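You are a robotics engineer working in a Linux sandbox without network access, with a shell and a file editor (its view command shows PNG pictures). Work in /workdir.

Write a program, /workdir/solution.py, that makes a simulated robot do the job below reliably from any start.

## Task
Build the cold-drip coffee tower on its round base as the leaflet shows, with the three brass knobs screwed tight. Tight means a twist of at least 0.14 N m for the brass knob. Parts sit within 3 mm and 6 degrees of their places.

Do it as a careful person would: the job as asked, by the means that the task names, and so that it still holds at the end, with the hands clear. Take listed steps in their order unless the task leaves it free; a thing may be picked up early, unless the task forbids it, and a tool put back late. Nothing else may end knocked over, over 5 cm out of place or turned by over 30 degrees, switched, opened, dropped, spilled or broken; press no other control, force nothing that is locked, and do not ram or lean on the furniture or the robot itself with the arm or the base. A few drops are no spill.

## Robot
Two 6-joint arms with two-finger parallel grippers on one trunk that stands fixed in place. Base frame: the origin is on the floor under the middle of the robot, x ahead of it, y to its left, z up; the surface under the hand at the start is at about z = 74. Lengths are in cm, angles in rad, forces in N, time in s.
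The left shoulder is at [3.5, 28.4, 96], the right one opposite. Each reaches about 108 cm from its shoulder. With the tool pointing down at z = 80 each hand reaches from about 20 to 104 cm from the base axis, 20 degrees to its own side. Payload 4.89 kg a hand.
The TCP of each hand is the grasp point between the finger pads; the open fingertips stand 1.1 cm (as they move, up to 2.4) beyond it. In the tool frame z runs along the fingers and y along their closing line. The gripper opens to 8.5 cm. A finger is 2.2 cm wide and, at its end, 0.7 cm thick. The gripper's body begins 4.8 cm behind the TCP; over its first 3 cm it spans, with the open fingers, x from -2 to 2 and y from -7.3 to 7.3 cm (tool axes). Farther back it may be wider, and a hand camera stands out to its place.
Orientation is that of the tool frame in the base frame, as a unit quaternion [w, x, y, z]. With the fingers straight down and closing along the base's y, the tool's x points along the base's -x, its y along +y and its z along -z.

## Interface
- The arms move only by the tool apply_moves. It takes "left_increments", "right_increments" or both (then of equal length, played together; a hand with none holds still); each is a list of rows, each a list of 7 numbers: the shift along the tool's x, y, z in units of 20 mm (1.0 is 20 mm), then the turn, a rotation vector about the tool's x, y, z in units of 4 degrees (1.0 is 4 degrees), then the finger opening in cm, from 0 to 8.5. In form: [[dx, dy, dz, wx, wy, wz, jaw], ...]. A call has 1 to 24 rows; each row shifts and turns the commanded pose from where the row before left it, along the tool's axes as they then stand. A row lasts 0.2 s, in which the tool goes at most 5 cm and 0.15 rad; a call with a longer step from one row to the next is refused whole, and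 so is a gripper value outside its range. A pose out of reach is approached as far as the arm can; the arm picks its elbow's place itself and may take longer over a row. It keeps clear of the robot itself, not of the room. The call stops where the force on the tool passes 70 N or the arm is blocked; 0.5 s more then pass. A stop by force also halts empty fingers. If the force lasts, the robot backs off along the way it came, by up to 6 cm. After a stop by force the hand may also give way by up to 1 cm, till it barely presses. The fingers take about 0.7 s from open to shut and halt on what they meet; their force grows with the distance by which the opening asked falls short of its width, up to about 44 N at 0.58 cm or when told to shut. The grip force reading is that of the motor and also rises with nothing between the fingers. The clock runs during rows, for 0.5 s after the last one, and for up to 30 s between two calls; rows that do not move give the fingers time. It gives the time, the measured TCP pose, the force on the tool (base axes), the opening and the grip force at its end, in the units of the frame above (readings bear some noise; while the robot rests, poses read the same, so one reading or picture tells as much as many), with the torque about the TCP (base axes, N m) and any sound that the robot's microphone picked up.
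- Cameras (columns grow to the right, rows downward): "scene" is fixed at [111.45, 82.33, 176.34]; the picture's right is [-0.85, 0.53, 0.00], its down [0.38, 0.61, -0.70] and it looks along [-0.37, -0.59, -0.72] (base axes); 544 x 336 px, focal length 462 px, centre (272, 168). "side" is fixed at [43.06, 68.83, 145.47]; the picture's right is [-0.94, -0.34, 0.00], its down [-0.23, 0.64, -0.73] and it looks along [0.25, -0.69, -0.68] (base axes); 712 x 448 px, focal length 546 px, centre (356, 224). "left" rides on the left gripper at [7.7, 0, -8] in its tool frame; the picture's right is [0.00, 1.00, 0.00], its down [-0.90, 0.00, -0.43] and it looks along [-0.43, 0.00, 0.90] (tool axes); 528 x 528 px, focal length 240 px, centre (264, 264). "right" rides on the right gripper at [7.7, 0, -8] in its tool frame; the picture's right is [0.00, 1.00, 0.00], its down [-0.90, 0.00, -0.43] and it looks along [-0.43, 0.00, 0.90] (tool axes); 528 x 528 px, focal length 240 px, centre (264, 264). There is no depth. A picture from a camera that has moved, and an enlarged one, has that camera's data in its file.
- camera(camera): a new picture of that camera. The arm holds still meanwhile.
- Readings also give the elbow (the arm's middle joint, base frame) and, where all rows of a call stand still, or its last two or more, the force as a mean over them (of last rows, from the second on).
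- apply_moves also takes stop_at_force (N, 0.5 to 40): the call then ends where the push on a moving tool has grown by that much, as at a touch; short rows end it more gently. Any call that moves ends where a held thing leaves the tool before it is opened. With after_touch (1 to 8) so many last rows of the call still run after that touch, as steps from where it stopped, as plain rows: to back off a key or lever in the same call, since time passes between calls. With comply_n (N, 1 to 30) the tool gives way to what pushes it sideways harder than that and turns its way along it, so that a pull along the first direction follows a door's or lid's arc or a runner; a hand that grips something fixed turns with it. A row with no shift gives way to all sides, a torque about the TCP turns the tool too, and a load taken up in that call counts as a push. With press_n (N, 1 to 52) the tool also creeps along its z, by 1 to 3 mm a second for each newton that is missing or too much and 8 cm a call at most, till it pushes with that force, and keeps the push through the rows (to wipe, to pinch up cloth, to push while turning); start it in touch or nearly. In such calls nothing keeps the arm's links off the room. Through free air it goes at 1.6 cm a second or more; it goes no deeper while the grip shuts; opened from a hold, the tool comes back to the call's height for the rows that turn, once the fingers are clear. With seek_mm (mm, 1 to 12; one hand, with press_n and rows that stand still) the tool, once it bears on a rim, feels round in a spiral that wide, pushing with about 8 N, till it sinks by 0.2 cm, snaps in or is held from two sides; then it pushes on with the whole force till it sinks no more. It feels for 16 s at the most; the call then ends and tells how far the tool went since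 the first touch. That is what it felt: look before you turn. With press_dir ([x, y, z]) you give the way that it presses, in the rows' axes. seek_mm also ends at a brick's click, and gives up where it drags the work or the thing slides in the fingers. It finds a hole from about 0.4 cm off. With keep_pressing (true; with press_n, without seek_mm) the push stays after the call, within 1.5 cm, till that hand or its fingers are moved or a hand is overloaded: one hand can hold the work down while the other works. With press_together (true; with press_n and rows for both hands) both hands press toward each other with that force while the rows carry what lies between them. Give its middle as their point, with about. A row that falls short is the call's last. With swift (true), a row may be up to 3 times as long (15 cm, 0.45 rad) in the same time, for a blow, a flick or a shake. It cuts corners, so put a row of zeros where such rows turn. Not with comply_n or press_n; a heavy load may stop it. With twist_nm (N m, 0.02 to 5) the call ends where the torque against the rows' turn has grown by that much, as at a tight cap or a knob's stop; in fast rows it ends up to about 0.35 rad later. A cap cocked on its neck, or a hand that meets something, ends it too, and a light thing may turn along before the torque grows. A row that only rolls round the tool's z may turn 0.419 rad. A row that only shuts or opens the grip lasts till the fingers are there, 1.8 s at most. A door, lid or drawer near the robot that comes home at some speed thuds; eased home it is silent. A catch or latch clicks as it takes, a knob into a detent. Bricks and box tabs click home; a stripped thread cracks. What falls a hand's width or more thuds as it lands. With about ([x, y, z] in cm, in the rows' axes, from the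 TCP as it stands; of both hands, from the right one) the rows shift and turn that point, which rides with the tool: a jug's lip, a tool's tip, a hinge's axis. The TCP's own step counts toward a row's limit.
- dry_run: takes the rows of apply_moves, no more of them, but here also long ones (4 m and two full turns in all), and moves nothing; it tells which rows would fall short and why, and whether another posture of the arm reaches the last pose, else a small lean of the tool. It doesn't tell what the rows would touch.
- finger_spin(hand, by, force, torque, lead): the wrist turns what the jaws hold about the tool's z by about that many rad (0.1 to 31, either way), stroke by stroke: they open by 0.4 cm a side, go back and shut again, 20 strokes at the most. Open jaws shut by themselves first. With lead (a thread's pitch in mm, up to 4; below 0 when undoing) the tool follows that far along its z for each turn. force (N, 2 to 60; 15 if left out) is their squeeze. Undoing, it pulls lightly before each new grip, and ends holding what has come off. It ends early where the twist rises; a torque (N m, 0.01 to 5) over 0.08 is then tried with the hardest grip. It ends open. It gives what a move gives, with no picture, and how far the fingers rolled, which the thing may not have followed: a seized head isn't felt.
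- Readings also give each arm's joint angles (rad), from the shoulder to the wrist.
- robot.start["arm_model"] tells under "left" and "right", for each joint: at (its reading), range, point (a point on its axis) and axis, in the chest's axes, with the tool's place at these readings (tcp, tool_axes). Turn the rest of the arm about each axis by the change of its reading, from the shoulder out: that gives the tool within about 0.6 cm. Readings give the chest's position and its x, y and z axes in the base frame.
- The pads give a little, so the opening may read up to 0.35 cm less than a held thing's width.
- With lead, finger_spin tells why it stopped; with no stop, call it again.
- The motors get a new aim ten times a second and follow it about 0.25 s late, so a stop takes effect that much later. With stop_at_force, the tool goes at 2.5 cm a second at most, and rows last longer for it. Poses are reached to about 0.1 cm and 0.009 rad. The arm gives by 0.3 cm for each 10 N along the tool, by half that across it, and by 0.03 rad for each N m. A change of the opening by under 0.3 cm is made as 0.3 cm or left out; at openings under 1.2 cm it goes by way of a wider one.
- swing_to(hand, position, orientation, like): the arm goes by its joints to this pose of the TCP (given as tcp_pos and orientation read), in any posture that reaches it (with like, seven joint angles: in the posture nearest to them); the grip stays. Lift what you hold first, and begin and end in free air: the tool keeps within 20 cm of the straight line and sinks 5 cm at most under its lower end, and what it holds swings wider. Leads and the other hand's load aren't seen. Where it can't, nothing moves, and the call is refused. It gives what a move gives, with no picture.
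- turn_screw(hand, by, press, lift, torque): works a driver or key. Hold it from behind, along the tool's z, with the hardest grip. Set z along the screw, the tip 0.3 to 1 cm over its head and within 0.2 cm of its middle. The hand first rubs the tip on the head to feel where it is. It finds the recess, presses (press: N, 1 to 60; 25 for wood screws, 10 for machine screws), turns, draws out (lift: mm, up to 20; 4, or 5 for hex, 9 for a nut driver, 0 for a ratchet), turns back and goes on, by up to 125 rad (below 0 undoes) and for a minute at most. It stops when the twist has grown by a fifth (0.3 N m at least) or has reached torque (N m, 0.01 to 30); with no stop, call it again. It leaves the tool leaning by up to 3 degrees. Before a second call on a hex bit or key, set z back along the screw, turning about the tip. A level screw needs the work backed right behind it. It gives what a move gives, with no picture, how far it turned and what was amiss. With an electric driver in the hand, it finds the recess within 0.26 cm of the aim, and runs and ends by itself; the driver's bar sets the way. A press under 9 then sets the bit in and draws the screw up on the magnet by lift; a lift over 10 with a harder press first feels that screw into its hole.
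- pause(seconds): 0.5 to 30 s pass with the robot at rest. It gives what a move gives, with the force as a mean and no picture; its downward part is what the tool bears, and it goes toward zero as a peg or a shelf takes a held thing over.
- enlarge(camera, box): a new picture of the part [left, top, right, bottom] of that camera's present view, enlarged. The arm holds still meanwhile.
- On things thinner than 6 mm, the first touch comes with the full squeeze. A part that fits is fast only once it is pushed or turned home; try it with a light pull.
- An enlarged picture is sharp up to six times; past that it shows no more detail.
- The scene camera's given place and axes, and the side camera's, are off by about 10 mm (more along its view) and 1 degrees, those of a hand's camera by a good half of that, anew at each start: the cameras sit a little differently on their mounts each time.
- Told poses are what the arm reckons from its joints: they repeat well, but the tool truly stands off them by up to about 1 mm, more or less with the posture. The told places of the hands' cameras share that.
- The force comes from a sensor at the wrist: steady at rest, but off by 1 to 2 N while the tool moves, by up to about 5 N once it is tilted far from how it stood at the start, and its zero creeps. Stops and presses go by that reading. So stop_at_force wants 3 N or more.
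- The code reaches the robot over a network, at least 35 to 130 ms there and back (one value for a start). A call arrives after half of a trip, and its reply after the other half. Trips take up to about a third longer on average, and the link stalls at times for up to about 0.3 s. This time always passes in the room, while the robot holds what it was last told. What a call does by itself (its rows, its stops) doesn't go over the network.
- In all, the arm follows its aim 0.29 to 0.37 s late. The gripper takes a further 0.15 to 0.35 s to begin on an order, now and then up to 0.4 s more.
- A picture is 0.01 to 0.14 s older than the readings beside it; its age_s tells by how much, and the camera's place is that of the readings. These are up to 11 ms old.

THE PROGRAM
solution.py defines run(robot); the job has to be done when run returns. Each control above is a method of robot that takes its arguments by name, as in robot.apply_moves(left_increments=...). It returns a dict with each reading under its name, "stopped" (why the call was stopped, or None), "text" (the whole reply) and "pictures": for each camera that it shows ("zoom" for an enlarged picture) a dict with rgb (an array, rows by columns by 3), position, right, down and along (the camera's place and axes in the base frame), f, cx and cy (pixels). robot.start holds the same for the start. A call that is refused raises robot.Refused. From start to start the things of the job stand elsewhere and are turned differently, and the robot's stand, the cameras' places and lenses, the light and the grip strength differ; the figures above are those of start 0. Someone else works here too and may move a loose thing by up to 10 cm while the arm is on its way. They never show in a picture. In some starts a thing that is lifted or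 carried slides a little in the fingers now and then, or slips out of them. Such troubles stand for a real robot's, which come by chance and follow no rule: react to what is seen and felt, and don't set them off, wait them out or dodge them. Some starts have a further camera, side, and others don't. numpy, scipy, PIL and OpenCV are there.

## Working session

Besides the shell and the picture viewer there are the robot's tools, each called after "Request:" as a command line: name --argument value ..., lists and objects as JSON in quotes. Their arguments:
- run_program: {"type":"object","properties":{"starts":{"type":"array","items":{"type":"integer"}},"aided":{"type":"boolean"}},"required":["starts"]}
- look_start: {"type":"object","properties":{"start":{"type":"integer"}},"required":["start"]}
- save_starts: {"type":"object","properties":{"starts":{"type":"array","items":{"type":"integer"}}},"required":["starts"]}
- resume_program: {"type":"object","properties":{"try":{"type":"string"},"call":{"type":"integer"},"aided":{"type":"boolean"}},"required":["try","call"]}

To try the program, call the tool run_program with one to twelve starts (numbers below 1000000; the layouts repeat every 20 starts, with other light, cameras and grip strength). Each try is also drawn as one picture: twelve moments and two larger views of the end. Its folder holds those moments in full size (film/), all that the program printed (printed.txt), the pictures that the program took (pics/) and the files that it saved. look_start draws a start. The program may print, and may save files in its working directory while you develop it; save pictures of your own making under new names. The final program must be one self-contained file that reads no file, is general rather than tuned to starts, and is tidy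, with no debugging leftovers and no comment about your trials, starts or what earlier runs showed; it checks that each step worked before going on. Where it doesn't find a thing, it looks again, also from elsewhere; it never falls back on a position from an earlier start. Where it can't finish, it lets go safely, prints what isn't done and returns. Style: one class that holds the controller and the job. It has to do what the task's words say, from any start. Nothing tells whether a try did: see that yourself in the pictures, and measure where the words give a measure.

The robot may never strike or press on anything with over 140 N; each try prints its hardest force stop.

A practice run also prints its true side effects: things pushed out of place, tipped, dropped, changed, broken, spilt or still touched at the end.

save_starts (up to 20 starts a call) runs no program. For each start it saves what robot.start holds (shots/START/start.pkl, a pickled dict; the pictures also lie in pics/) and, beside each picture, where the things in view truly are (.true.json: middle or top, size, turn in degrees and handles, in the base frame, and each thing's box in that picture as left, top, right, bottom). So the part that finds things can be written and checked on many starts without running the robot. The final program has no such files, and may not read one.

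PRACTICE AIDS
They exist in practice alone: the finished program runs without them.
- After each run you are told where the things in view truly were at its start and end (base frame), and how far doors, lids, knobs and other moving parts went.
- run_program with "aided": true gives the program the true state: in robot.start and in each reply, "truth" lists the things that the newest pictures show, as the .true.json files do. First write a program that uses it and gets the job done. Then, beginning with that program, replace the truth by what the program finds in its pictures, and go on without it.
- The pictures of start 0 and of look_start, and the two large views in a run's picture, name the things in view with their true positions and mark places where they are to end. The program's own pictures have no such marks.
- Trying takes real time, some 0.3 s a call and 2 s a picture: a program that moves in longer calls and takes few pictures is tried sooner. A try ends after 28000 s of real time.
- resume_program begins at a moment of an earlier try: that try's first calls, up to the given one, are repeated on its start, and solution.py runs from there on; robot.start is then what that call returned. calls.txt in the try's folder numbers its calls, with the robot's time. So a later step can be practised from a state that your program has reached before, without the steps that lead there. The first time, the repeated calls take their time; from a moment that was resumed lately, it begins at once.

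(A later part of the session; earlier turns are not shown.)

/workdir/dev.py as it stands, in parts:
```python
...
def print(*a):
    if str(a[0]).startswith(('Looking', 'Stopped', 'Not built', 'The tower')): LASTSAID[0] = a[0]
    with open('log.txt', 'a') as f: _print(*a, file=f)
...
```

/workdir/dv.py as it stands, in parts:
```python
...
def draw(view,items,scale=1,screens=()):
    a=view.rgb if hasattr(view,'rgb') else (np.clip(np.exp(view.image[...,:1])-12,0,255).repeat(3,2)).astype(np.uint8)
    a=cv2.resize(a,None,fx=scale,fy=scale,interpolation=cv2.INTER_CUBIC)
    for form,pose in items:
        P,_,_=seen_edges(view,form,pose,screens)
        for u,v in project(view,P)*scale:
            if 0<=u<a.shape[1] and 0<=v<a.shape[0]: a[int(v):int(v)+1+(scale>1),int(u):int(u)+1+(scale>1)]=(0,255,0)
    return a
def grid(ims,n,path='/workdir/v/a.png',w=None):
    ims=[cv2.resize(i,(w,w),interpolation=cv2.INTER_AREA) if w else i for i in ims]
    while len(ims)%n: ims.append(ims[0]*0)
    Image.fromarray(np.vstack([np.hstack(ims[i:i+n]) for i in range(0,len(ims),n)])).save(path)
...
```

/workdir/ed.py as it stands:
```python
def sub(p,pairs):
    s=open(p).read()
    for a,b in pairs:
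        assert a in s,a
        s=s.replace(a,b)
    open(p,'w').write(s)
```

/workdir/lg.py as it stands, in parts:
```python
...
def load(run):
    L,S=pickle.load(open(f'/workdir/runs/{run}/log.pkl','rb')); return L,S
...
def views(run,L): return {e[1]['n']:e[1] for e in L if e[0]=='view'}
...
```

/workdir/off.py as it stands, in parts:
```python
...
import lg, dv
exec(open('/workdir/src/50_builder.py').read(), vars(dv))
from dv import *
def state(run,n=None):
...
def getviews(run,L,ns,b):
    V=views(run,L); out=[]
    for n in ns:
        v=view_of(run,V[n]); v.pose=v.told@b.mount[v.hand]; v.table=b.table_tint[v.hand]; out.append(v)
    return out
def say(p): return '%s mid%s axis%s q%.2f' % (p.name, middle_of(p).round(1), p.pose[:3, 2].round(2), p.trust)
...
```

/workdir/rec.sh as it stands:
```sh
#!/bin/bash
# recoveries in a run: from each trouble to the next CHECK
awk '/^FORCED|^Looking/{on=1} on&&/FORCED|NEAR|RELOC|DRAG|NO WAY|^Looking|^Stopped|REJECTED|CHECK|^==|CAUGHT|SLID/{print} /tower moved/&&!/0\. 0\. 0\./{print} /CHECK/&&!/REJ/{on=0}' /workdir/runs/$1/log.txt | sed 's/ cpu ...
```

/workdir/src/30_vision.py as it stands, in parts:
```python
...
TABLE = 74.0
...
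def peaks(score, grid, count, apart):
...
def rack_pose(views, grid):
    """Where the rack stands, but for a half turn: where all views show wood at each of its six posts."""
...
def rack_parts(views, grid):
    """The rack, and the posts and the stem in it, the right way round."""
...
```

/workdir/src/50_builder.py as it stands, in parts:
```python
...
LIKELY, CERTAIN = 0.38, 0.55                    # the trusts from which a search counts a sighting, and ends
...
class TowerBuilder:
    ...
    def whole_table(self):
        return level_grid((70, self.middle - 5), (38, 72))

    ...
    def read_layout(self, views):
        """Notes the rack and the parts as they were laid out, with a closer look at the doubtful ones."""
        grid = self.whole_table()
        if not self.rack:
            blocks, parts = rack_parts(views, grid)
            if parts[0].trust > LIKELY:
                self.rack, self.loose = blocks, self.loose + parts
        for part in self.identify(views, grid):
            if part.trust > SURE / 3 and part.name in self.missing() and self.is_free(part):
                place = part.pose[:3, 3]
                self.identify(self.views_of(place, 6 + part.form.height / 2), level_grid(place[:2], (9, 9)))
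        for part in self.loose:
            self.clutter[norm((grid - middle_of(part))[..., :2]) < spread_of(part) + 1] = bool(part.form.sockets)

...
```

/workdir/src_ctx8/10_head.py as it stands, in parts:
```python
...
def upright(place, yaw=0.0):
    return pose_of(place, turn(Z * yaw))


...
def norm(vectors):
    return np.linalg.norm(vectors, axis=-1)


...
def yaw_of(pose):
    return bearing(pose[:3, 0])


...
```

```bash
cd /workdir && sed -n 330,480p src/30_vision.py; cat src/35_strays.py
```

```text
            total = total + share ** 2 * np.maximum(edge, 0) * (0.15 + likeness(form, tint))
            seen = seen + share ** 3
    return peaks(total / (seen + 0.4), grid, count, min(form.radius, 3.0)) if np.ndim(total) else []


def showing(views, form, pose):
    """The views that show most of a part."""
    points = carry(pose, form.edges[::7, :3])
    return [v for v in views if np.mean(sample(v, points[None])[1] & ~behind_fingers(v, points)) > 0.7]


def colour_match(views, form, pose):
    inner, outer, z = face_of(form)
    points = carry(pose, np.linspace(inner, outer, 6)[1:-1, None, None] * radial(socket_angles(24)) + z * Z)
    matches = []
    for view in views:
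        colours, inside = sample(view, points)
        inside &= ~behind_fingers(view, points)
        if inside.any():
            matches.append(likeness(form, np.median(colours[inside], 0) - view.table))
    return np.mean(matches) if matches else 0.0


def socket_yaw(views, form, pose):
    """The yaw at which the sockets of the base or a shelf fall on dark spots, and how dark the palest is."""
    angles = socket_angles(180)
    radii = SOCKET_RADIUS + np.linspace(-0.35, 0.35, 5)
    points = carry(pose, radii[:, None, None] * radial(angles) + form.height * Z)
    dark = []
    for view in views:
        colours, inside = sample(view, points)
        bright = colours[..., 0].mean(0)
        around = np.minimum(np.roll(bright, 6), np.roll(bright, -6))
        dark.append(np.where(inside.all(0), around - bright, np.nan))
    dark = np.nansum(dark, 0) / np.maximum(np.isfinite(dark).sum(0), 1)
    dark = np.mean([np.roll(dark, k) for k in (-1, 0, 1)], 0).reshape(form.sockets, -1)
    best = np.minimum(dark, 0.5).mean(0).argmax()
    return angles[best], np.sort(dark[:, best])[form.sockets // 3]


def examine(views, name, pose):
    """Fits a part to where it roughly lies on the table; returns its pose and the trust in that (0 to 1)."""
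    form = SHAPES[name]
    views = showing(views, form, pose)
    if not views:
        return pose, 0.0
    if not form.sockets:
        pose, quality = fit(views, form, pose, ON_TABLE, (0.4, 0.25, 0.15, 0.1))
        return pose, quality * np.sqrt(colour_match(views, form, pose))
    plain = shape(form.rounds, bores=form.bores)
    prior = (1, 1, 0.6, 1e-3, 1e-3, 0.2) if name == "base" else PROPPED
    leans = [0 * Z] if name == "base" else [0 * Z, *(0.15 * radial(socket_angles(3)))]
    guesses = [pose @ pose_of(3 * norm(lean) * Z, turn(lean)) for lean in leans]
    pose, quality = best_fit(fit(views, plain, guess, prior, (1, 0.8, 0.6, 0.4, 0.3)) for guess in guesses)
    for _ in range(2):
        pose = pose @ upright(0 * Z, socket_yaw(views, form, pose)[0])
        pose, quality = fit(views, form, pose, prior, (0.6, 0.4, 0.25, 0.15, 0.1))
    six_holes = socket_yaw(views, SHAPES["middle shelf"], pose @ upright((form.height - 1.38) * Z))[1] > 0.15
    return pose, quality * (1.0 if six_holes == (form.sockets == 6) else 0.4)


def sightings_of(views, name, grid, table, count):
    """The places in a grid where a round part may be, as (trust, pose), the best first."""
    foot = table + (1.2 if "shelf" in name else 0.0)
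    found = [examine(views, name, upright(place + foot * Z))[::-1]
             for place in likely_places(views, SHAPES[name], grid, foot, count)]
    return sorted(found, key=lambda sighting: -sighting[0])


def fit_mount(views, rough):
    """Finds how a hand's camera sits on its mount from views all round the base, whose pose is roughly known.

    Returns the mount, the base's pose and the share of its edges that they explain.
    """
    form, mount, drift, sighted = SHAPES["base"], np.eye(4), np.zeros(12), []
    base = upright([*rough[:2, 3], TABLE], yaw_of(rough))
    for view in views:
        for trust, pose in sightings_of([view], "base", level_grid(rough[:2, 3], (13, 13)), rough[2, 3], 1):
            if trust > 0.55:
                pose = upright(pose[:3, 3], yaw_of(base) + wrap(yaw_of(pose) - yaw_of(base), 2 * np.pi / 3))
                sighted.append((view, inverse(view.pose) @ pose))
    if len(sighted) < 4:
        return mount, base, 0.0
    prior = np.array([2, 2, 0.08, 1e-3, 1e-3, 0.2] + [0.7] * 3 + [0.015] * 3)
    for stage, reach in enumerate((1.5, 0.6, 0.3, 0.2, 0.15, 0.1, 0.1, 0.1)):
        rows, offsets, weights = [], [], []
        for view, sighting in sighted:
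            view.pose = view.told @ mount
            pose = view.pose @ sighting if stage < 3 else base
            points, across, offset, weight = edge_equations(view, form, pose, 0.1 if stage < 3 else reach)
            axes, arm = view.pose[:3, :3], points - view.pose[:3, 3]
            rows.append(np.hstack([across, np.cross(points - base[:3, 3], across),
                                   -across @ axes, -np.cross(arm, across) @ axes]))
            offsets.append(offset + np.sum(across * (points - carry(base @ inverse(pose), points)), 1))
            weights.append(weight)
        rows, offsets, weights = np.vstack(rows), np.concatenate(offsets), np.concatenate(weights)
        step = robust_step(rows, offsets, weights, 0.4 * reach, prior, drift)
        base, mount = nudged(base, step, pose_of(base[:3, 3])), mount @ pose_of(step[6:9], turn(step[9:]))
        drift += step
    return mount, base, np.mean(weights * (np.abs(offsets - rows @ step) < 0.07))


def rack_pose(views, grid):
    """Where the rack stands, but for a half turn: where all views show wood at each of its six posts."""
    hull, seen = 1.0, 0
    for view in views:
        plans = [plan_view(view, grid, TABLE + z) for z in (4.5, 7.5, 10.5)]
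        wood = np.min([np.clip(c[..., 1] / 0.2, 0, 1) * np.clip(-c[..., 0] / 0.2, 0, 1) for c, _ in plans], 0)
        inside = np.min([inside for _, inside in plans], 0)
        hull, seen = np.minimum(hull, np.where(inside > 0, ring_mean(wood, 0, 0.8), 1)), seen + inside
    hull = np.sqrt(np.maximum(hull * (seen >= 2), 0)).astype(np.float32)
    posts = [place for name, place in RACK if "post" in name]
    gaps = [(u, v, 0) for u in (-3, 3) for v in (-3, 0, 3)]
    best = (0.0, np.eye(4))
    for yaw in np.linspace(0, np.pi, 45, False):
        kernel = np.zeros((61, 61), np.float32)
        for places, weight in ((posts, 1), (gaps, -1)):
            kernel[tuple(np.round(carry(upright(0 * Z, yaw), places)[:, :2].T / CELL).astype(int) + 30)] = weight
        score = cv2.filter2D(hull, -1, kernel, borderType=cv2.BORDER_CONSTANT)
        if score.max() > best[0]:
            best = (score.max(), upright(grid[np.unravel_index(score.argmax(), score.shape)] + TABLE * Z, yaw))
    return best[1]


def rack_parts(views, grid):
    """The rack, and the posts and the stem in it, the right way round."""
    rough, choices = rack_pose(views, grid), []
    for rack in (rough, rough @ upright(0 * Z, np.pi)):
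        for reaches in ((0.9, 0.6, 0.35, 0.2), (0.5, 0.3, 0.2)):
            blocks = [part_at("rack", rack @ pose_of(u * X)) for u in (-3.75, 6.6)]
            posts = [part_at(name, rack @ pose_of(place)) for name, place in RACK[:6]]
            for post in posts:
                others = [other for other in blocks + posts if other is not post]
                post.pose, post.trust = fit(showing(views, post.form, post.pose), post.form, post.pose,
                                            TURNED_ON_TABLE, reaches, screens=others)
            rack = through([place for _, place in RACK[:6]], [post.pose[:3, 3] for post in posts],
                           [post.trust ** 3 + 1e-6 for post in posts])
        parts = [part_at(name, rack @ pose_of(place), np.mean([post.trust for post in posts])) for name, place in RACK]
        choices.append((parts[0].trust, blocks, parts))
    return max(choices, key=lambda choice: choice[0])[1:]


def clutter_map(views, grid):
    """Which cells of a grid are anything but bare table."""
    odd, seen = 0.0, 0.0
    for view in views:
        colours, inside = plan_view(view, grid, TABLE)
        fine, coarse = (cv2.GaussianBlur(colours[..., 0], (0, 0), width) for width in (1.0, 3.0))
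        odd = odd + inside * ((norm(colours[..., 1:]) > 0.16) | (np.abs(fine - coarse) > 0.09) | (coarse < -0.8))
        seen = seen + inside
    return (odd >= 0.6 * seen).astype(np.float32)


# ---------------------------------------------------------------- finding what has fallen

FREE = (0.6, 0.6, 0.6, 0.15, 0.15, 0.15)        # a prior for fit


def on_plan(view, points, grid, z):
    """The columns and rows at which points show in a plan view."""
    eye = view.pose[:3, 3]
    hits = eye + (points - eye) * ((eye[2] - z) / np.maximum(eye[2] - points[..., 2], 1.0))[..., None]
    return ((hits - grid[0, 0])[..., 1::-1] / CELL).astype(np.float32)


def fill_outline(image, cells, value):
    return cv2.fillConvexPoly(image, cv2.convexHull(np.round(cells).astype(np.int32)), value)


def leads(views, form, grid, clutter, things, count):
    """Places on the table, away from known things and clutter, that have a part's colour or its round outline."""
    z, total, seen = TABLE + min(form.radius, form.height / 2), 0.0, 0.0
    for view in views:
        colours, inside = plan_view(view, grid, z)
        for thing in things:
            if thing.form.tint.any():
                fill_outline(inside, on_plan(view, body_of(thing), grid, z), 0.0)
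        inside = cv2.erode(inside, np.ones((5, 5), np.uint8))
        total, seen = total + inside * likeness(form, colours), seen + inside
    tinted = ring_mean((1 - 0.8 * clutter) * total / (seen + 0.5), 0, max(form.height / 3, form.radius))
    circles = likely_places(views, form, grid, TABLE, 20) if form.radius > 1.5 or form.dome else ()
    rounded = [place for place in circles
               if all(norm((place - middle_of(thing))[:2]) > min(spread_of(thing), 3) for thing in things)]
    places = []
    for place in chain(*zip_longest(peaks(tinted, grid, count, max(form.height / 2, form.radius) + 2), rounded)):
        if place is not None and all(norm(place - other) > 3 for other in places):
            places.append(place)
    return [place + TABLE * Z for place in places[:count]]


def attitudes(name):
    """Axes in which a part may lie, so close together that one of them is near enough for a fit."""
    form = SHAPES[name]
    step = min(1.4 / max(form.height, form.radius), 0.3)
    quarter = int(np.pi / 2 / step) + 1
    leans = np.linspace(0, np.pi, 2 * quarter + 1)[:quarter + 1 if name in EITHER_WAY_UP else None]
    return [turn(Z * yaw) @ turn(Y * lean) for lean in ((0, np.pi / 2) if form.dome else leans)
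            for yaw in socket_angles(int(2 * np.pi * np.sin(lean) / step) + (5 if form.squares else 1))]


def match_map(view, planes, form, pose, grid, z):
    """How well a part's outline and colour suit a plan view, with the part's middle on each of its cells."""
    points, along = outline(form, carry(inverse(pose), view.pose[:3, 3]))
    cells = on_plan(view, carry(pose, points), grid, z)
    angles = 2 * bearing((on_plan(view, carry(pose, points + 0.1 * along), grid, z) - cells).T)
    cells -= on_plan(view, carry(pose, form.height / 2 * Z), grid, z)
    size = int(np.abs(cells).max()) + 2
    kernels = np.zeros((3, 2 * size + 1, 2 * size + 1), np.float32)
    for kernel, wave in zip(kernels, (np.cos(angles), np.sin(angles))):
        np.add.at(kernel, tuple(np.round(cells + size).astype(int).T[::-1]), -wave / len(points))
    kernels[2] /= fill_outline(kernels[2], cells + size, 1.0).sum()
    cosine, sine, colour = (cv2.filter2D(plane, -1, kernel, borderType=cv2.BORDER_CONSTANT)
                            for plane, kernel in zip(planes, kernels))
    return np.maximum(cosine + sine, 0) * (0.4 + colour)


def likely_poses(views, name, place):
    """Poses in which a part may lie near a place or a little above it, the likeliest first."""
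    form, z, found, plans = SHAPES[name], place[2] + 1.5, [], []
    span = 4.0 + max(form.height, form.radius) / 8
    middles, grid = (level_grid(place[:2], (span + rim,) * 2) for rim in (0, max(form.height / 2, form.radius) + 3))
    for view in views:
        colours, inside = plan_view(view, grid, z)
        edges = cv2.GaussianBlur(edge_field(colours) * inside[..., None], (0, 0), 0.6)
        plans.append([*cv2.split(edges), (likeness(form, colours) * inside).astype(np.float32)])
    for axes in attitudes(name):
        pose = resting(form, axes, place)
        middle = carry(pose, form.height / 2 * Z)
        spots = np.vstack([middles + (middle[2] + lift) * Z for lift in np.arange(0, 3.6, 0.5)])
        score = sum(cv2.remap(match_map(view, planes, form, pose, grid, z), on_plan(view, spots, grid, z), None,
                              cv2.INTER_LINEAR) for view, planes in zip(views, plans))
        found.append((score.max(), shifted(pose, spots.reshape(-1, 3)[score.argmax()] - middle)))
    return [pose for _, pose in sorted(found, key=lambda match: -match[0])]


def overlaps(part, things):
    """Whether a part would be inside the table or one of things."""
    body = body_of(part)
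    return body[:, 2].min() < TABLE - 0.5 or any(
        depth_in(thing.form, carry(inverse(thing.pose), body)).max() > min(0.5, 0.5 * thing.form.radius)
        or part.form.glass and thing.form.glass and norm(middle_of(part) - middle_of(thing)) < 4 for thing in things)


def tint_share(views, part):
    """How much a part, in any pose, shows its own colour (0 to 1)."""
    points = middle_of(part) + 0.7 * (body_of(part) - middle_of(part))
    return np.mean([likeness(part.form, np.median(sample(view, points[None])[0][0], 0) - view.table) for view in views])


def open_share(views, part, things):
    """How much of a part's outline is not hidden from views (0 to 1)."""
    shown, whole = (sum(len(seen_edges(view, part.form, part.pose, screens)[0]) for view in views)
                    for screens in (things, ()))
    return shown / max(whole, 1)


def settled(views, part, things):
    """A part that is near the table made to lie on it, squarely if the views agree."""
    axes, place = part.pose[:3, :3], np.append(middle_of(part)[:2], TABLE)
    if body_of(part)[:, 2].min() > TABLE + 0.4:
        return part
    up = max((*axes.T, *-axes.T), key=lambda axis: axis[2])
    askew, square = (part_at(part.name, *fit(views, part.form, resting(part.form, lie, place), TURNED_ON_TABLE,
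                                             (0.3, 0.2, 0.15, 0.1), screens=things))
                     for lie in (axes, turn(np.arccos(min(up[2], 1)) * unit(np.cross(up, Z))) @ axes))
    return square if square.trust > 0.93 * askew.trust else askew


def refined(views, name, pose, things):
    """A part fitted to views from a rough pose; with no trust if it would be inside something, and with less if
    nothing known would bear it."""
    form = SHAPES[name]
    pose = fit(views, form, pose, FREE, (0.6, 0.45, 0.3), screens=things)[0]
    if form.sockets:
        pose = pose @ upright(0 * Z, socket_yaw(views, form, pose)[0])
    part = settled(views, part_at(name, *fit(views, form, pose, FREE, (0.3, 0.2, 0.15, 0.1), screens=things)), things)
    part.trust *= np.sqrt(0.4 + 0.6 * tint_share(views, part)) * min(open_share(views, part, things) / 0.6, 1)
    borne = form.sockets or overlaps(part_at(name, shifted(part.pose, -0.9 * Z)), things)
    part.trust *= 0.0 if overlaps(part, things) else 1.0 if borne else 0.75
    return part


def support_over(views, part, rival, things):
    """How well views show those edges of a part that it would not have in a rival pose."""
    found = []
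    for view in views:
        points, _, _, weights = edge_equations(view, part.form, part.pose, 0.12, things)
        apart = cdist(points, seen_edges(view, rival.form, rival.pose, things)[0]).min(1, initial=1.0)
        found.extend(weights[apart > 0.25])
    return sum(found) / (len(found) + 5)


def stray_near(views, name, place, things):
    """The best fit of a part, in any pose, near a place."""
    tried, fits = [], [part_at(name, pose_of(place), 0.0)]
    for pose in likely_poses(views, name, place)[:300]:
        ends = carry(pose, [-2 * Z, (SHAPES[name].height + 2) * Z])
        if len(tried) < 10 and all(norm(ends - other).max() > 1.5 for other in tried):
            if not overlaps(part_at(name, pose), things):
                tried.append(ends)
                fits.append(refined(views, name, pose, things))
    best = surest(fits)
    rival = refined(views, name, end_for_end(best), things)
    lead = support_over(views, rival, best, things) - support_over(views, best, rival, things)
    if rival.trust > 0.8 * best.trust and lead > 0:
        best = rival
    if name in EITHER_WAY_UP and best.pose[2, 2] < 0:
        best.pose = end_for_end(best)
    best.trust = min(best.trust, 1.3 * own_share(views, best, things, things))
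    return best
```

```bash
cd /workdir && cat > t111.py <<'E'
from off import *
run='029_start421'
b,L=state(run,98)
for ns in ([5,8,11,14,17,20],[83,86,89,92,95,98]):
    vs=getviews(run,L,ns,b)
    r=rack_pose(vs,b.whole_table()); print(r[:3,3], np.degrees(yaw_of(r)))
    bl,ps=rack_parts(vs,b.whole_table()); print([say(p) for p in ps])
ims=[draw(v,[(p.form,p.pose) for p in ps],1,[]) for v in vs[3:]]
vs=getviews(run,L,[14,17,20],b)
ims+=[draw(v,[(p.form,p.pose) for p in ps],1,[]) for v in vs]
grid([i[::-1,::-1] for i in ims],3)
E
python3 t111.py; sed -n 70,75p runs/029_start421/log.txt
```

```text
[63.5  28.48 74.  ] 168.0
['long post mid[56.5 27.2 83.2] axis[0. 0. 1.] q0.36', 'long post mid[62.4 25.9 83.2] axis[0. 0. 1.] q0.36', 'long post mid[68.3 24.6 83.2] axis[0. 0. 1.] q0.36', 'short post mid[57.8 33.  82.4] axis[0. 0. 1.] q0.36', 'short post mid[63.7 31.8 82.4] axis[0. 0. 1.] q0.36', 'short post mid[69.6 30.5 82.4] axis[0. 0. 1.] q0.36', 'valve stem mid[73.  26.6 81.3] axis[0. 0. 1.] q0.36']
[63.5  28.48 74.  ] 164.0
['long post mid[56.6 27.2 83.2] axis[0. 0. 1.] q0.40', 'long post mid[62.5 26.  83.2] axis[0. 0. 1.] q0.40', 'long post mid[68.3 24.7 83.2] axis[0. 0. 1.] q0.40', 'short post mid[57.9 33.1 82.4] axis[0. 0. 1.] q0.40', 'short post mid[63.8 31.8 82.4] axis[0. 0. 1.] q0.40', 'short post mid[69.6 30.5 82.4] axis[0. 0. 1.] q0.40', 'valve stem mid[73.1 26.7 81.3] axis[0. 0. 1.] q0.40']
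== long post #246 t338 cpu33 left grade 16.1 pick [56.6 27.2 89. ] lean [0. 0.] yaw -12 goal [64.6  4.1 75.3] axis [-0.  0.  1.] lean [ 0. -0.] yaw -73
      fit long post [249] q0.66 d[-0.89  1.63 -0.  ] r[-0.  -0.  -0.2]
      fit long post [252] q0.67 d[ 0.04  0.1  -0.  ] r[-0.   0.   0.5]
      gap 1.20 F[0.1, -0.3, 0.0]
Looking again: the fingers did not get hold of the long post.
STOCK at 254 Looking again: the fingers did not get hold of the long post.
```

View /workdir/v/a.png

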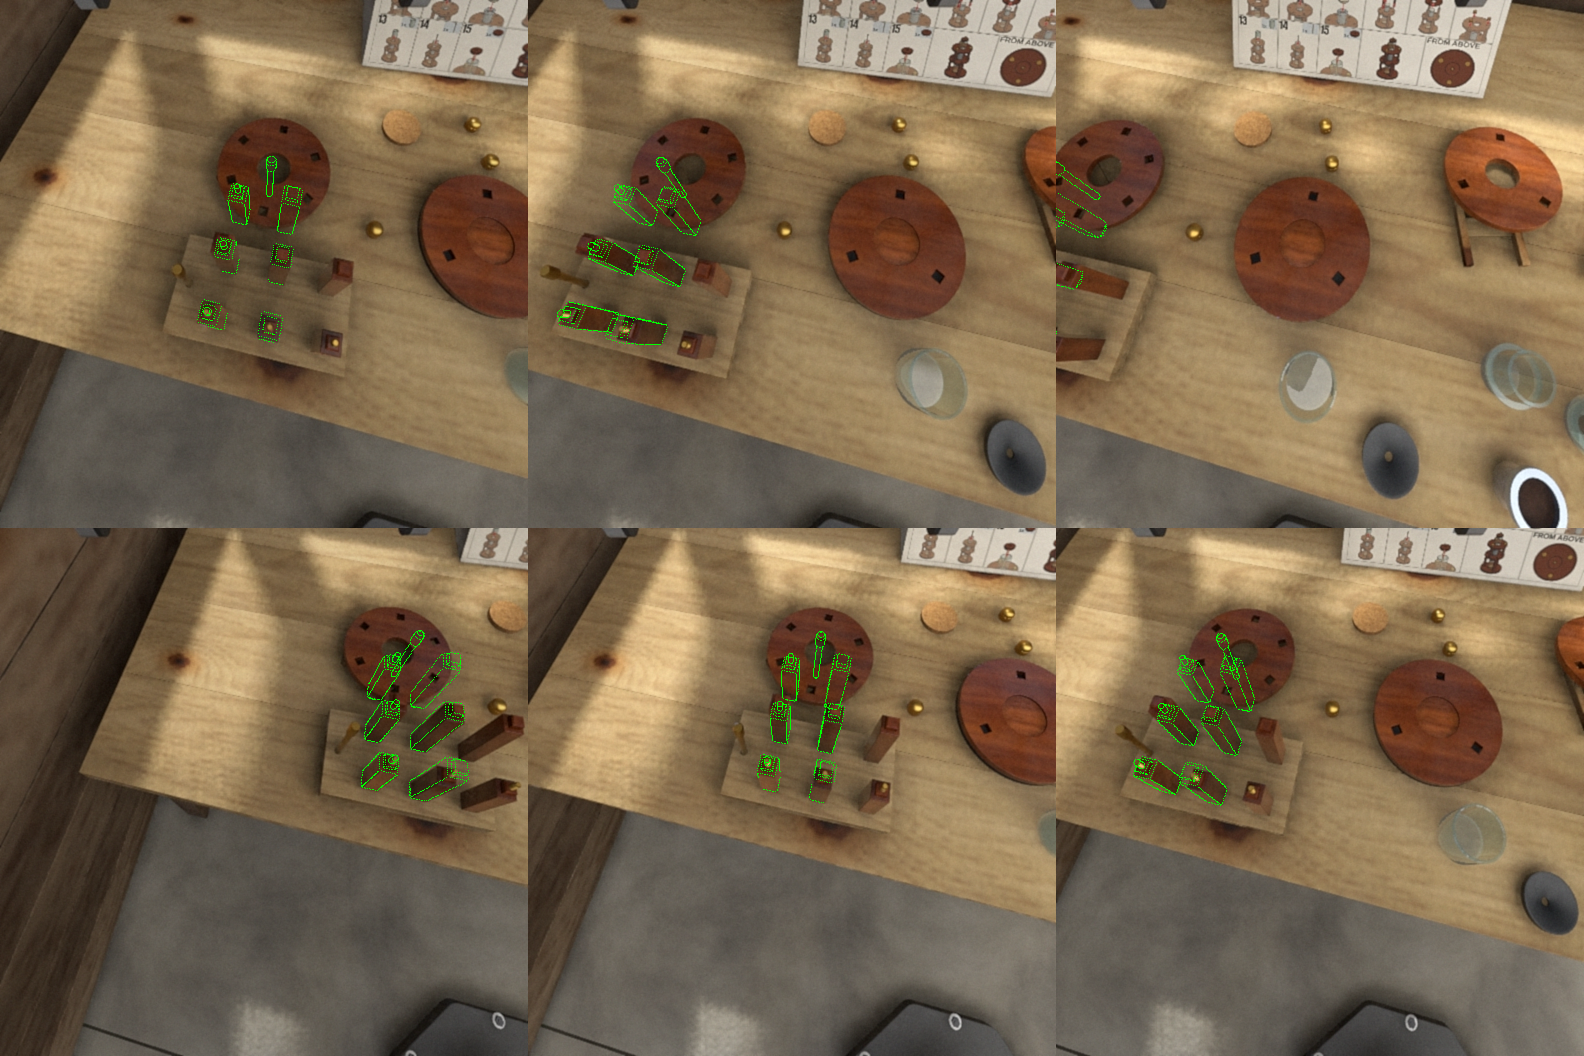

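```bash
cd /workdir && cp -r src src_ctx9 && cat > e_a.py <<'E'
from ed import sub
sub('src/30_vision.py',[
('''def rack_pose(views, grid):
    """Where the rack stands, but for a half turn: where all views show wood at each of its six posts."""''',
'''def rack_poses(views, grid, count):
    """How the rack may stand: at places where all views show wood at each of its six posts, either way round."""'''),
('''    best = (0.0, np.eye(4))
    for yaw in np.linspace(0, np.pi, 45, False):
''','''    yaws, scores = np.linspace(0, np.pi, 45, False), []
    for yaw in yaws:
'''),
('''        score = cv2.filter2D(hull, -1, kernel, borderType=cv2.BORDER_CONSTANT)
        if score.max() > best[0]:
            best = (score.max(), upright(grid[np.unravel_index(score.argmax(), score.shape)] + TABLE * Z, yaw))
    return best[1]
''','''        scores.append(cv2.filter2D(hull, -1, kernel, borderType=cv2.BORDER_CONSTANT))
    best_yaws = yaws[np.argmax(scores, 0)]
    return [upright(place + TABLE * Z, best_yaws.flat[norm(grid - place).argmin()] + half_turn)
            for place in peaks(np.max(scores, 0), grid, count, 2.5) for half_turn in (0, np.pi)]
'''),
('''    rough, choices = rack_pose(views, grid), []
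    for rack in (rough, rough @ upright(0 * Z, np.pi)):
''','''    choices = [(0.0, [], [])]
    for rack in rack_poses(views, grid, 4):
'''),
('''    """The rack, and the posts and the stem in it, the right way round."""''','''    """The trust in the best sighting of the rack, its blocks, and the posts and the stem in it."""'''),
('''    return max(choices, key=lambda choice: choice[0])[1:]''','''    return max(choices, key=lambda choice: choice[0])'''),
])
sub('src/50_builder.py',[
('''            blocks, parts = rack_parts(views, grid)
            if parts[0].trust > LIKELY:''','''            trust, blocks, parts = rack_parts(views, grid)
            if trust > LIKELY:'''),
])
E
python3 e_a.py; head -5 dv.py; cat > t112.py <<'E'
from off import *
import sys,time,glob,os
src=open('src/30_vision.py').read()
a=src.index('def rack_parts'); exec(src[a:src.index('def clutter_map')].replace('return max(choices, key=lambda choice: choice[0])','return choices[1:]'),vars(dv))
for run in sys.argv[1:]:
    run=os.path.basename(run)
    try:
        L,S=load(run); b,L=state(run,min(S))
        ns=sorted(views(run,L))[:6]; vs=getviews(run,L,ns,b)
    except Exception as e: print(run,'skip',repr(e)[:50]); continue
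    t=time.time(); ch=dv.rack_parts(vs,b.whole_table())
    print(run,' '.join('%.2f'%c[0] for c in ch),'t%.0f'%(time.time()-t),flush=True)
    load.cache_clear()
E
(python3 t112.py runs/029_start* runs/026_start* > /tmp/a.txt &  python3 t112.py runs/027_start* runs/025_start* > /tmp/b.txt; wait); cat /tmp/a.txt /tmp/b.txt
```

```text
import glob,pickle,time
from PIL import Image
exec(''.join(open(f).read() for f in sorted(glob.glob('/workdir/src/*.py')) if int(f.split('/')[-1][:2])<50))
def mkview(h,r,pic,mount=np.eye(4)):
    q=r[h+'_orientation']; tool=pose_of(r[h+'_tcp_pos'],Rotation.from_quat([*q[1:],q[0]]).as_matrix())
029_start409 0.60 0.41 0.37 0.31 0.19 0.17 0.36 0.24 t11
029_start411 0.62 0.42 0.11 0.10 0.11 0.12 0.39 0.39 t12
029_start417 0.55 0.39 0.09 0.10 0.11 0.11 0.42 0.31 t13
029_start418 0.66 0.43 0.41 0.41 0.12 0.12 0.41 0.42 t14
029_start419 0.44 0.31 0.31 0.33 0.34 0.27 0.25 0.27 t11
029_start420 0.61 0.44 0.37 0.39 0.40 0.40 0.46 0.35 t13
029_start421 0.36 0.36 0.54 0.38 0.34 0.34 0.17 0.21 t14
029_start422 0.67 0.48 0.43 0.44 0.34 0.41 0.50 0.37 t12
029_start423 0.65 0.44 0.40 0.40 0.41 0.40 0.47 0.34 t14
029_start424 0.69 0.44 0.41 0.41 0.15 0.22 0.38 0.29 t11
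029_start425 0.71 0.48 0.12 0.12 0.12 0.13 0.13 0.13 t11
029_start426 0.51 0.35 0.32 0.33 0.34 0.34 0.38 0.29 t12
026_start400 0.65 0.45 0.43 0.41 0.41 0.41 0.48 0.33 t12
026_start401 0.64 0.43 0.39 0.41 0.40 0.39 0.18 0.18 t12
026_start402 0.65 0.46 0.43 0.44 0.35 0.39 0.14 0.14 t12
026_start403 0.56 0.39 0.36 0.31 0.21 0.26 0.12 0.12 t14
026_start404 0.57 0.38 0.35 0.34 0.35 0.26 0.42 0.29 t11
026_start405 0.64 0.43 0.10 0.10 0.11 0.12 0.47 0.31 t12
027_start406 0.64 0.43 0.44 0.44 0.40 0.39 0.47 0.33 t11
027_start407 0.46 0.33 0.30 0.29 0.32 0.31 0.34 0.26 t14
027_start408 0.52 0.37 0.34 0.33 0.33 0.34 0.39 0.29 t13
027_start409 0.63 0.41 0.37 0.32 0.19 0.22 0.39 0.39 t11
027_start410 0.64 0.38 0.22 0.18 0.12 0.12 0.41 0.32 t13
027_start411 0.63 0.43 0.12 0.11 0.12 0.12 0.40 0.40 t12
027_start412 0.60 0.41 0.45 0.31 0.44 0.32 0.34 0.36 t13
027_start413 0.65 0.40 0.39 0.38 0.25 0.20 0.37 0.31 t13
027_start414 0.62 0.38 0.09 0.09 0.22 0.22 0.43 0.29 t11
027_start415 0.65 0.44 0.41 0.39 0.41 0.40 0.47 0.34 t14
027_start416 0.61 0.42 0.38 0.34 0.39 0.27 0.38 0.38 t13
027_start417 0.66 0.41 0.48 0.31 0.37 0.37 0.23 0.20 t12
025_start313 0.60 0.40 0.14 0.15 0.15 0.16 0.38 0.35 t12
025_start314 0.56 0.39 0.24 0.22 0.32 0.36 0.43 0.31 t9
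025_start315 0.58 0.42 0.38 0.37 0.43 0.32 0.41 0.30 t12
025_start316 0.53 0.37 0.34 0.34 0.34 0.34 0.11 0.11 t12
025_start317 0.60 0.33 0.44 0.29 0.11 0.10 0.44 0.24 t12
025_start318 0.59 0.38 0.37 0.37 0.38 0.38 0.36 0.35 t13
```

```bash
cd /workdir && ./rec.sh 029_start420 60; echo; ./rec.sh 029_start409 40
```

```text
Looking again: the knob slipped out of the fingers.
 NEAR [62 -6.4 74 ] [603, 607, 611] knob mid[61.9 -6.4 75 ] axis[-0.63 -0.77 0 ] q0.78 
 RELOCATE at 611 knob mid[61.9 -6.4 75 ] axis[-0.63 -0.77 0 ] q0.78
== knob #613 t976 right grade 1.2 pick [61 -7.4 76.7] lean [0 -30] yaw 51 goal [63 -29.2 74.3] axis [0 0 1] lean [0 60] yaw -0
 NEAR [63 -29.2 74.3] [639, 643, 647] knob mid[63 -29.2 75.2] axis[0 0 1] q0.86 
== knob #649 t1032 right grade 15.8 pick [63 -29.2 76.7] lean [0 -0] yaw -0 goal [66.1 -3.3 101.3] axis [0 0 1] lean [0 -0] yaw 80
 CHECK knob q0.66 mm[-0.24 -0.04 0.46] lean 0.0 
Looking again: the knob slipped out of the fingers.
 NEAR [83 12.6 74 ] [749, 753, 757] knob mid[82.7 12.7 75 ] axis[-0.99 0.16 0 ] q0.81 
 RELOCATE at 757 knob mid[82.7 12.7 75 ] axis[-0.99 0.16 0 ] q0.81
== knob #759 t1256 left grade 4.5 pick [81.9 12.8 76.7] lean [0 -30] yaw -9 goal [74.2 16.8 74.3] axis [0 0 1] lean [0 60] yaw 60
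 NEAR [74.2 16.8 74.3] [785, 789, 793] knob mid[74.3 16.7 75.2] axis[0 0 1] q0.87 
== knob #795 t1320 left grade 14.1 pick [74 16.8 76.9] lean [0 -8] yaw -20 goal [75.3 -8.7 101.3] axis [0 0 1] lean [0 -8] yaw -60
 CHECK knob q0.66 mm[0.06 0.6 0.4 ] lean 0.0 
Looking again: the valve stem is not where it was.
 NEAR [87 1.3 74 ] [941, 945, 949] valve stem mid[82.5 3.4 83.1] axis[-0.16 0.13 0.98] q0.11 
 NEAR [94.2 -3.4 74 ] [954, 958, 963] valve stem mid[95.2 -6.4 78.5] axis[-0.73 -0.16 0.66] q0.21 
 NEAR [80.2 8.3 74 ] [968, 972, 977] valve stem mid[79.9 7.9 82.1] axis[0.04 -0.02 1 ] q0.11 
 NEAR [72.2 -3.5 101.2] [982, 986, 990] valve stem mid[74.8 -12.1 103.2] axis[-0.06 -0.98 -0.21] q0.15 
 NEAR [72.3 -3.5 90.3] [995, 999, 1003] valve stem mid[63.5 -4.3 97.3] axis[-0.54 -0.02 0.84] q0.13 
 NEAR [72.4 -3.4 76.3] [1007, 1011, 1015] valve stem mid[75.8 -2.3 81.2] axis[0.03 0.62 0.79] q0.20 
 NEAR [94 -2.4 74 ] [1042, 1046, 1051] valve stem mid[94.9 -6.5 80.6] axis[0 0 -1] q0.14 
 NEAR [86 0.8 74 ] [1056, 1060, 1064] valve stem mid[82 3.4 82.6] axis[-0.12 0.06 0.99] q0.11 
 NEAR [82.8 -44.2 74 ] [1072, 1076, 1080] valve stem mid[79.9 -42.8 74.6] axis[0.03 1 0 ] q0.13 
 NEAR [72.2 -3.5 101.2] [1086, 1090, 1094] valve stem mid[75.9 2.6 103.6] axis[0.07 0.98 0.21] q0.15 
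 NEAR [72.3 -3.5 90.3] [1099, 1103, 1107] valve stem mid[63.5 -4.2 97.7] axis[-0.48 0.19 0.86] q0.20 
 NEAR [72.4 -3.4 76.3] [1111, 1115, 1119] valve stem mid[69.2 -3 77.3] axis[0.16 0.98 0.09] q0.23 
 NEAR [86.2 1.3 74 ] [1145, 1149, 1153] valve stem mid[81.8 2.5 80.4] axis[-0.07 0.23 0.97] q0.08 
 NEAR [80.5 8.1 74 ] [1157, 1161, 1165] valve stem mid[76.5 4.9 76.7] axis[0.73 -0.58 -0.36] q0.15 
 NEAR [82.5 -44.4 74 ] [1173, 1177, 1181] valve stem mid[79.9 -40.7 74.6] axis[0.03 1 0 ] q0.14 
 NEAR [72.2 -3.5 101.2] [1187, 1191, 1195] valve stem mid[74.9 -10.2 103.9] axis[0.17 0.98 -0.07] q0.20 
 NEAR [72.3 -3.5 90.3] [1200, 1204, 1208] valve stem mid[77.2 0.8 93.1] axis[0.02 0.95 0.32] q0.24 
 NEAR [72.4 -3.4 76.3] [1212, 1216, 1220] valve stem mid[75.8 -2.2 81.1] axis[0.03 0.63 0.78] q0.20 
Stopped: the valve stem is nowhere to be seen.

Looking again: the carafe slipped out of the fingers.
 NEAR [72.8 -5.8 74 ] [168, 172, 176] carafe mid[74.6 -5.1 76.9] axis[-0.94 -0.35 0 ] q0.43 
 RELOCATE at 176 carafe mid[74.6 -5.1 76.9] axis[-0.94 -0.35 0 ] q0.43
== carafe #178 t243 right grade 8.1 pick [72.3 -6.4 78 ] lean [21 -36] yaw 13 goal [64 -14.3 74.3] axis [0 0 1] lean [0 53] yaw 20
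 NEAR [64 -14.3 74.3] [203, 207, 211] carafe mid[63.9 -14.1 77.7] axis[0 0 1] q0.36 
Looking again: the carafe did not stay where it was put.
 NEAR [64 -14.3 74 ] [245, 249, 253] carafe mid[63.9 -14.1 77.6] axis[0 0 1] q0.36 
 NEAR [45.5 53.2 74 ] [259, 263, 267] carafe mid[50.7 57.9 78.4] axis[-0.83 0.03 -0.56] q0.29 
 NEAR [94.5 -53 74 ] [275, 279] carafe mid[95.2 -57.3 78.6] axis[-0.43 -0.13 -0.89] q0.13 
 NEAR [68.2 7.6 76.5] [284, 288, 292] carafe mid[77.3 9.9 81.5] axis[-0.77 -0.14 -0.62] q0.16 
 NEAR [76.6 43.2 75.2] [298, 302, 306] carafe mid[86.1 43.9 78.5] axis[0.78 0.05 0.63] q0.21 
 NEAR [85.5 -20.8 77.1] [314, 318, 322] carafe mid[92.7 -15 81.5] axis[-0.6 -0.53 -0.6 ] q0.22 
 NEAR [64.2 -14.3 74 ] [348, 352, 356] carafe mid[63.9 -14.1 77.7] axis[0 0 1] q0.36 
 NEAR [45.5 53.5 74 ] [362, 366, 370] carafe mid[50.7 58 78.4] axis[-0.83 0.03 -0.56] q0.29 
 NEAR [95 -53.8 74 ] [378, 382] carafe mid[97.5 -55.5 78.6] axis[-0.55 -0.1 0.83] q0.13 
 NEAR [68.2 7.6 76.5] [387, 391, 395] carafe mid[77.3 9.8 81.5] axis[-0.77 -0.14 -0.62] q0.16 
 NEAR [76.6 43.2 75.2] [401, 405, 409] carafe mid[86.1 44.3 78.5] axis[0.77 0.08 0.63] q0.20 
 NEAR [85.5 -20.8 77.1] [417, 421, 425] carafe mid[92.7 -14.9 81.5] axis[-0.6 -0.53 -0.6 ] q0.21 
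 NEAR [63.8 -14.3 74 ] [451, 455, 459] carafe mid[63.9 -14.1 77.7] axis[0 0 1] q0.36 
 NEAR [43.5 53.5 74 ] [465, 469, 473] carafe mid[40.1 53.4 80 ] axis[0.8 -0.03 0.6 ] q0.18 
 NEAR [42 -49.5 74 ] [481, 485, 489] carafe mid[38.3 -46.9 78.5] axis[0.81 -0.02 0.58] q0.19 
 NEAR [68.2 7.6 76.5] [493, 497, 501] carafe mid[77.4 9.9 81.5] axis[-0.78 -0.14 -0.62] q0.17 
 NEAR [76.6 43.2 75.2] [507, 511, 515] carafe mid[86.2 43.7 78.5] axis[0.78 0.03 0.62] q0.22 
 NEAR [85.5 -20.8 77.1] [523, 527, 531] carafe mid[93.2 -15.5 81.3] axis[-0.65 -0.47 -0.6 ] q0.19 
Stopped: the carafe is nowhere to be seen.
```

```bash
cd /workdir && grep -an -A4 "== valve stem" runs/029_start420/log.txt | cut -c1-200; python3 - <<'E'
from off import *
run='029_start420'
L,S=load(run)
ns=[n for n in sorted(views(run,L)) if 895<n<945]; print(ns)
E
```

```text
395:== valve stem #901 t1629 cpu135 left grade 14.0 pick [63.6 32.7 88.3] lean [ -0. -16.] yaw -12 goal [72.3 -3.3 99.5] axis [0. 0. 1.] lean [  0. -16.] yaw -20
396-      fit valve stem [904] q0.26 d[-0.27 -2.29  0.01] r[-0.  0.  0.]
397-Looking again: the valve stem is not where it was.
398-STOCK at 904 Looking again: the valve stem is not where it was.
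399-tower moved [0. 0. 0.]
[898, 899, 904, 909, 914, 915, 920, 923, 926, 929, 932, 935, 941]
```

```bash
cd /workdir && python3 lg.py 029_start420 904 929 932
```

```text
(no output)
```

View /workdir/v/a.png

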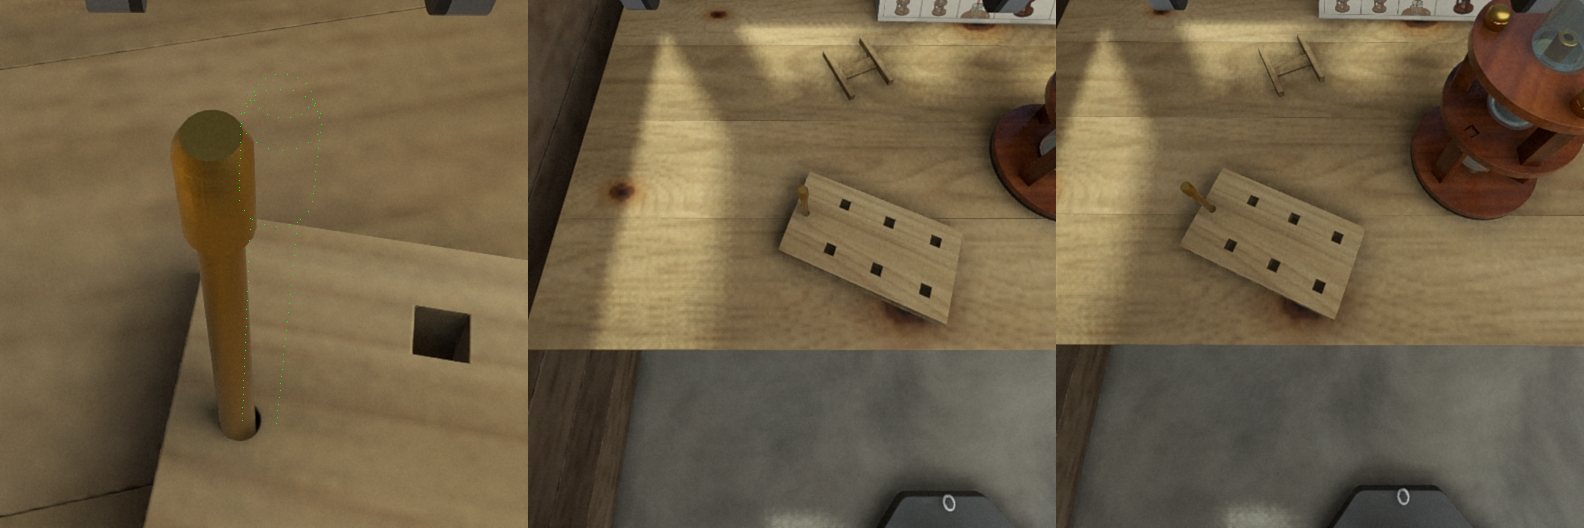

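```bash
cd /workdir && grep -a -A3 "== .* post" runs/029_start420/log.txt | cut -c1-130; for r in runs/029_start* runs/027_start*; do grep -a -A1 "== valve stem" $r/log.txt | grep -a fit | head -1; done; python3 lg.py 029_start409 203 207 211 168 172 176
```

```text
== long post #158 t219 cpu25 left grade 16.2 pick [65.1 27.6 89. ] lean [0. 0.] yaw 68 goal [78.4 -3.3 75.3] axis [-0. -0.  1.] le
      fit long post [162] q0.93 d[ 0.31  0.15 -0.  ] r[ 0.   0.  -0.3]
      fit long post [165] q0.96 d[0.1 0.4 0. ] r[ 0.  -0.   0.2]
      gap 1.99 F[-0.1, 0.5, 0.2]
--
== long post #185 t264 cpu29 left grade 15.7 pick [62.9 22.  89. ] lean [0. 0.] yaw 68 goal [69.3  1.9 75.3] axis [-0. -0.  1.] le
      fit long post [188] q0.93 d[ 0.49  0.06 -0.  ] r[ 0.   0.  -0.1]
      fit long post [191] q0.97 d[0.29 0.5  0.  ] r[ 0.  0. -0.]
      gap 1.99 F[-0.1, 0.7, 0.1]
--
== long post #212 t308 cpu32 left grade 16.6 pick [60.6 16.5 89. ] lean [0. 0.] yaw -22 goal [69.3 -8.8 75.3] axis [-0. -0.  1.] l
      fit long post [215] q0.93 d[0.03 0.42 0.  ] r[ 0.  -0.  -0.3]
      fit long post [218] q0.96 d[ 0.47 -0.1   0.  ] r[ 0.  -0.  -0.1]
      gap 1.99 F[-0.3, 0.6, 0.1]
--
== short post #372 t545 cpu55 left grade 16.0 pick [59.6 29.8 86.3] lean [0. 0.] yaw 68 goal [75.3  2.  89.3] axis [-0. -0.  1.] l
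      fit short post [376] q0.91 d[0.41 0.34 0.  ] r[ 0.   0.  -0.1]
      fit short post [379] q0.95 d[ 0.23  0.31 -0.  ] r[ 0. -0.  0.]
      gap 1.99 F[-0.2, 0.3, 0.0]
--
== short post #400 t591 cpu59 left grade 16.6 pick [57.3 24.3 86.3] lean [0. 0.] yaw 68 goal [66.2 -3.5 89.3] axis [-0. -0.  1.] l
      fit short post [404] q0.92 d[0.77 0.05 0.  ] r[ 0.   0.  -0.1]
      fit short post [407] q0.97 d[-0.32  0.1  -0.  ] r[ 0.  -0.   0.1]
      gap 1.99 F[0.0, 0.4, -0.2]
--
== short post #430 t637 cpu63 left grade 15.1 pick [54.9 18.8 86.5] lean [ 0. -8.] yaw -22 goal [75.5 -8.8 89.2] axis [-0. -0.  1.
      fit short post [433] q0.95 d[ 0.2  -0.15  0.  ] r[ 0.  -0.  -0.3]
      fit short post [436] q0.95 d[0.33 0.05 0.01] r[ 0.  0. -0.]
      gap 1.99 F[-0.2, 0.3, 0.0]
      fit valve stem [782] q0.82 d[-0.    2.07 -0.07] r[ 1.4 -0.4 -0. ]
      fit valve stem [908] q0.80 d[-0.07  2.23 -0.06] r[ 1.6 -0.2 -0. ]
      fit valve stem [661] q0.85 d[1.03 1.85 0.02] r[ 1.5 -0.1 -0. ]
      fit valve stem [904] q0.26 d[-0.27 -2.29  0.01] r[-0.  0.  0.]
      fit valve stem [887] q0.81 d[0.59 2.02 0.06] r[ 1.5  0.1 -0. ]
      fit valve stem [681] q0.85 d[ 0.66  1.97 -0.01] r[ 1.6 -0.1 -0. ]
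      fit valve stem [766] q0.80 d[0.33 1.71 0.06] r[ 1.5  0.1 -0. ]
      fit valve stem [816] q0.81 d[0.72 1.8  0.04] r[ 1.5 -0.3  0. ]
      fit valve stem [702] q0.79 d[ 0.87  1.39 -0.04] r[ 1.1 -0.3  0. ]
      fit valve stem [600] q0.85 d[ 0.78  1.42 -0.07] r[ 1.4 -0.5 -0. ]
      fit valve stem [679] q0.84 d[ 0.52 -0.06 -0.04] r[ 1.6 -0.1 -0. ]
      fit valve stem [945] q0.85 d[ 2.05  0.93 -0.03] r[ 1.  -0.3 -0. ]
      fit valve stem [593] q0.83 d[ 0.46  2.04 -0.09] r[ 1.2 -0.7 -0. ]
      fit valve stem [615] q0.77 d[-1.54  2.8  -0.14] r[ 1.6 -0.2  0. ]
      fit valve stem [585] q0.80 d[0.56 2.44 0.04] r[ 1.5 -0.2 -0. ]
      fit valve stem [650] q0.77 d[-1.36  1.62 -0.12] r[ 1.4 -0.   0. ]
      fit valve stem [619] q0.82 d[0.75 1.97 0.05] r[ 1.5 -0.2 -0. ]
```

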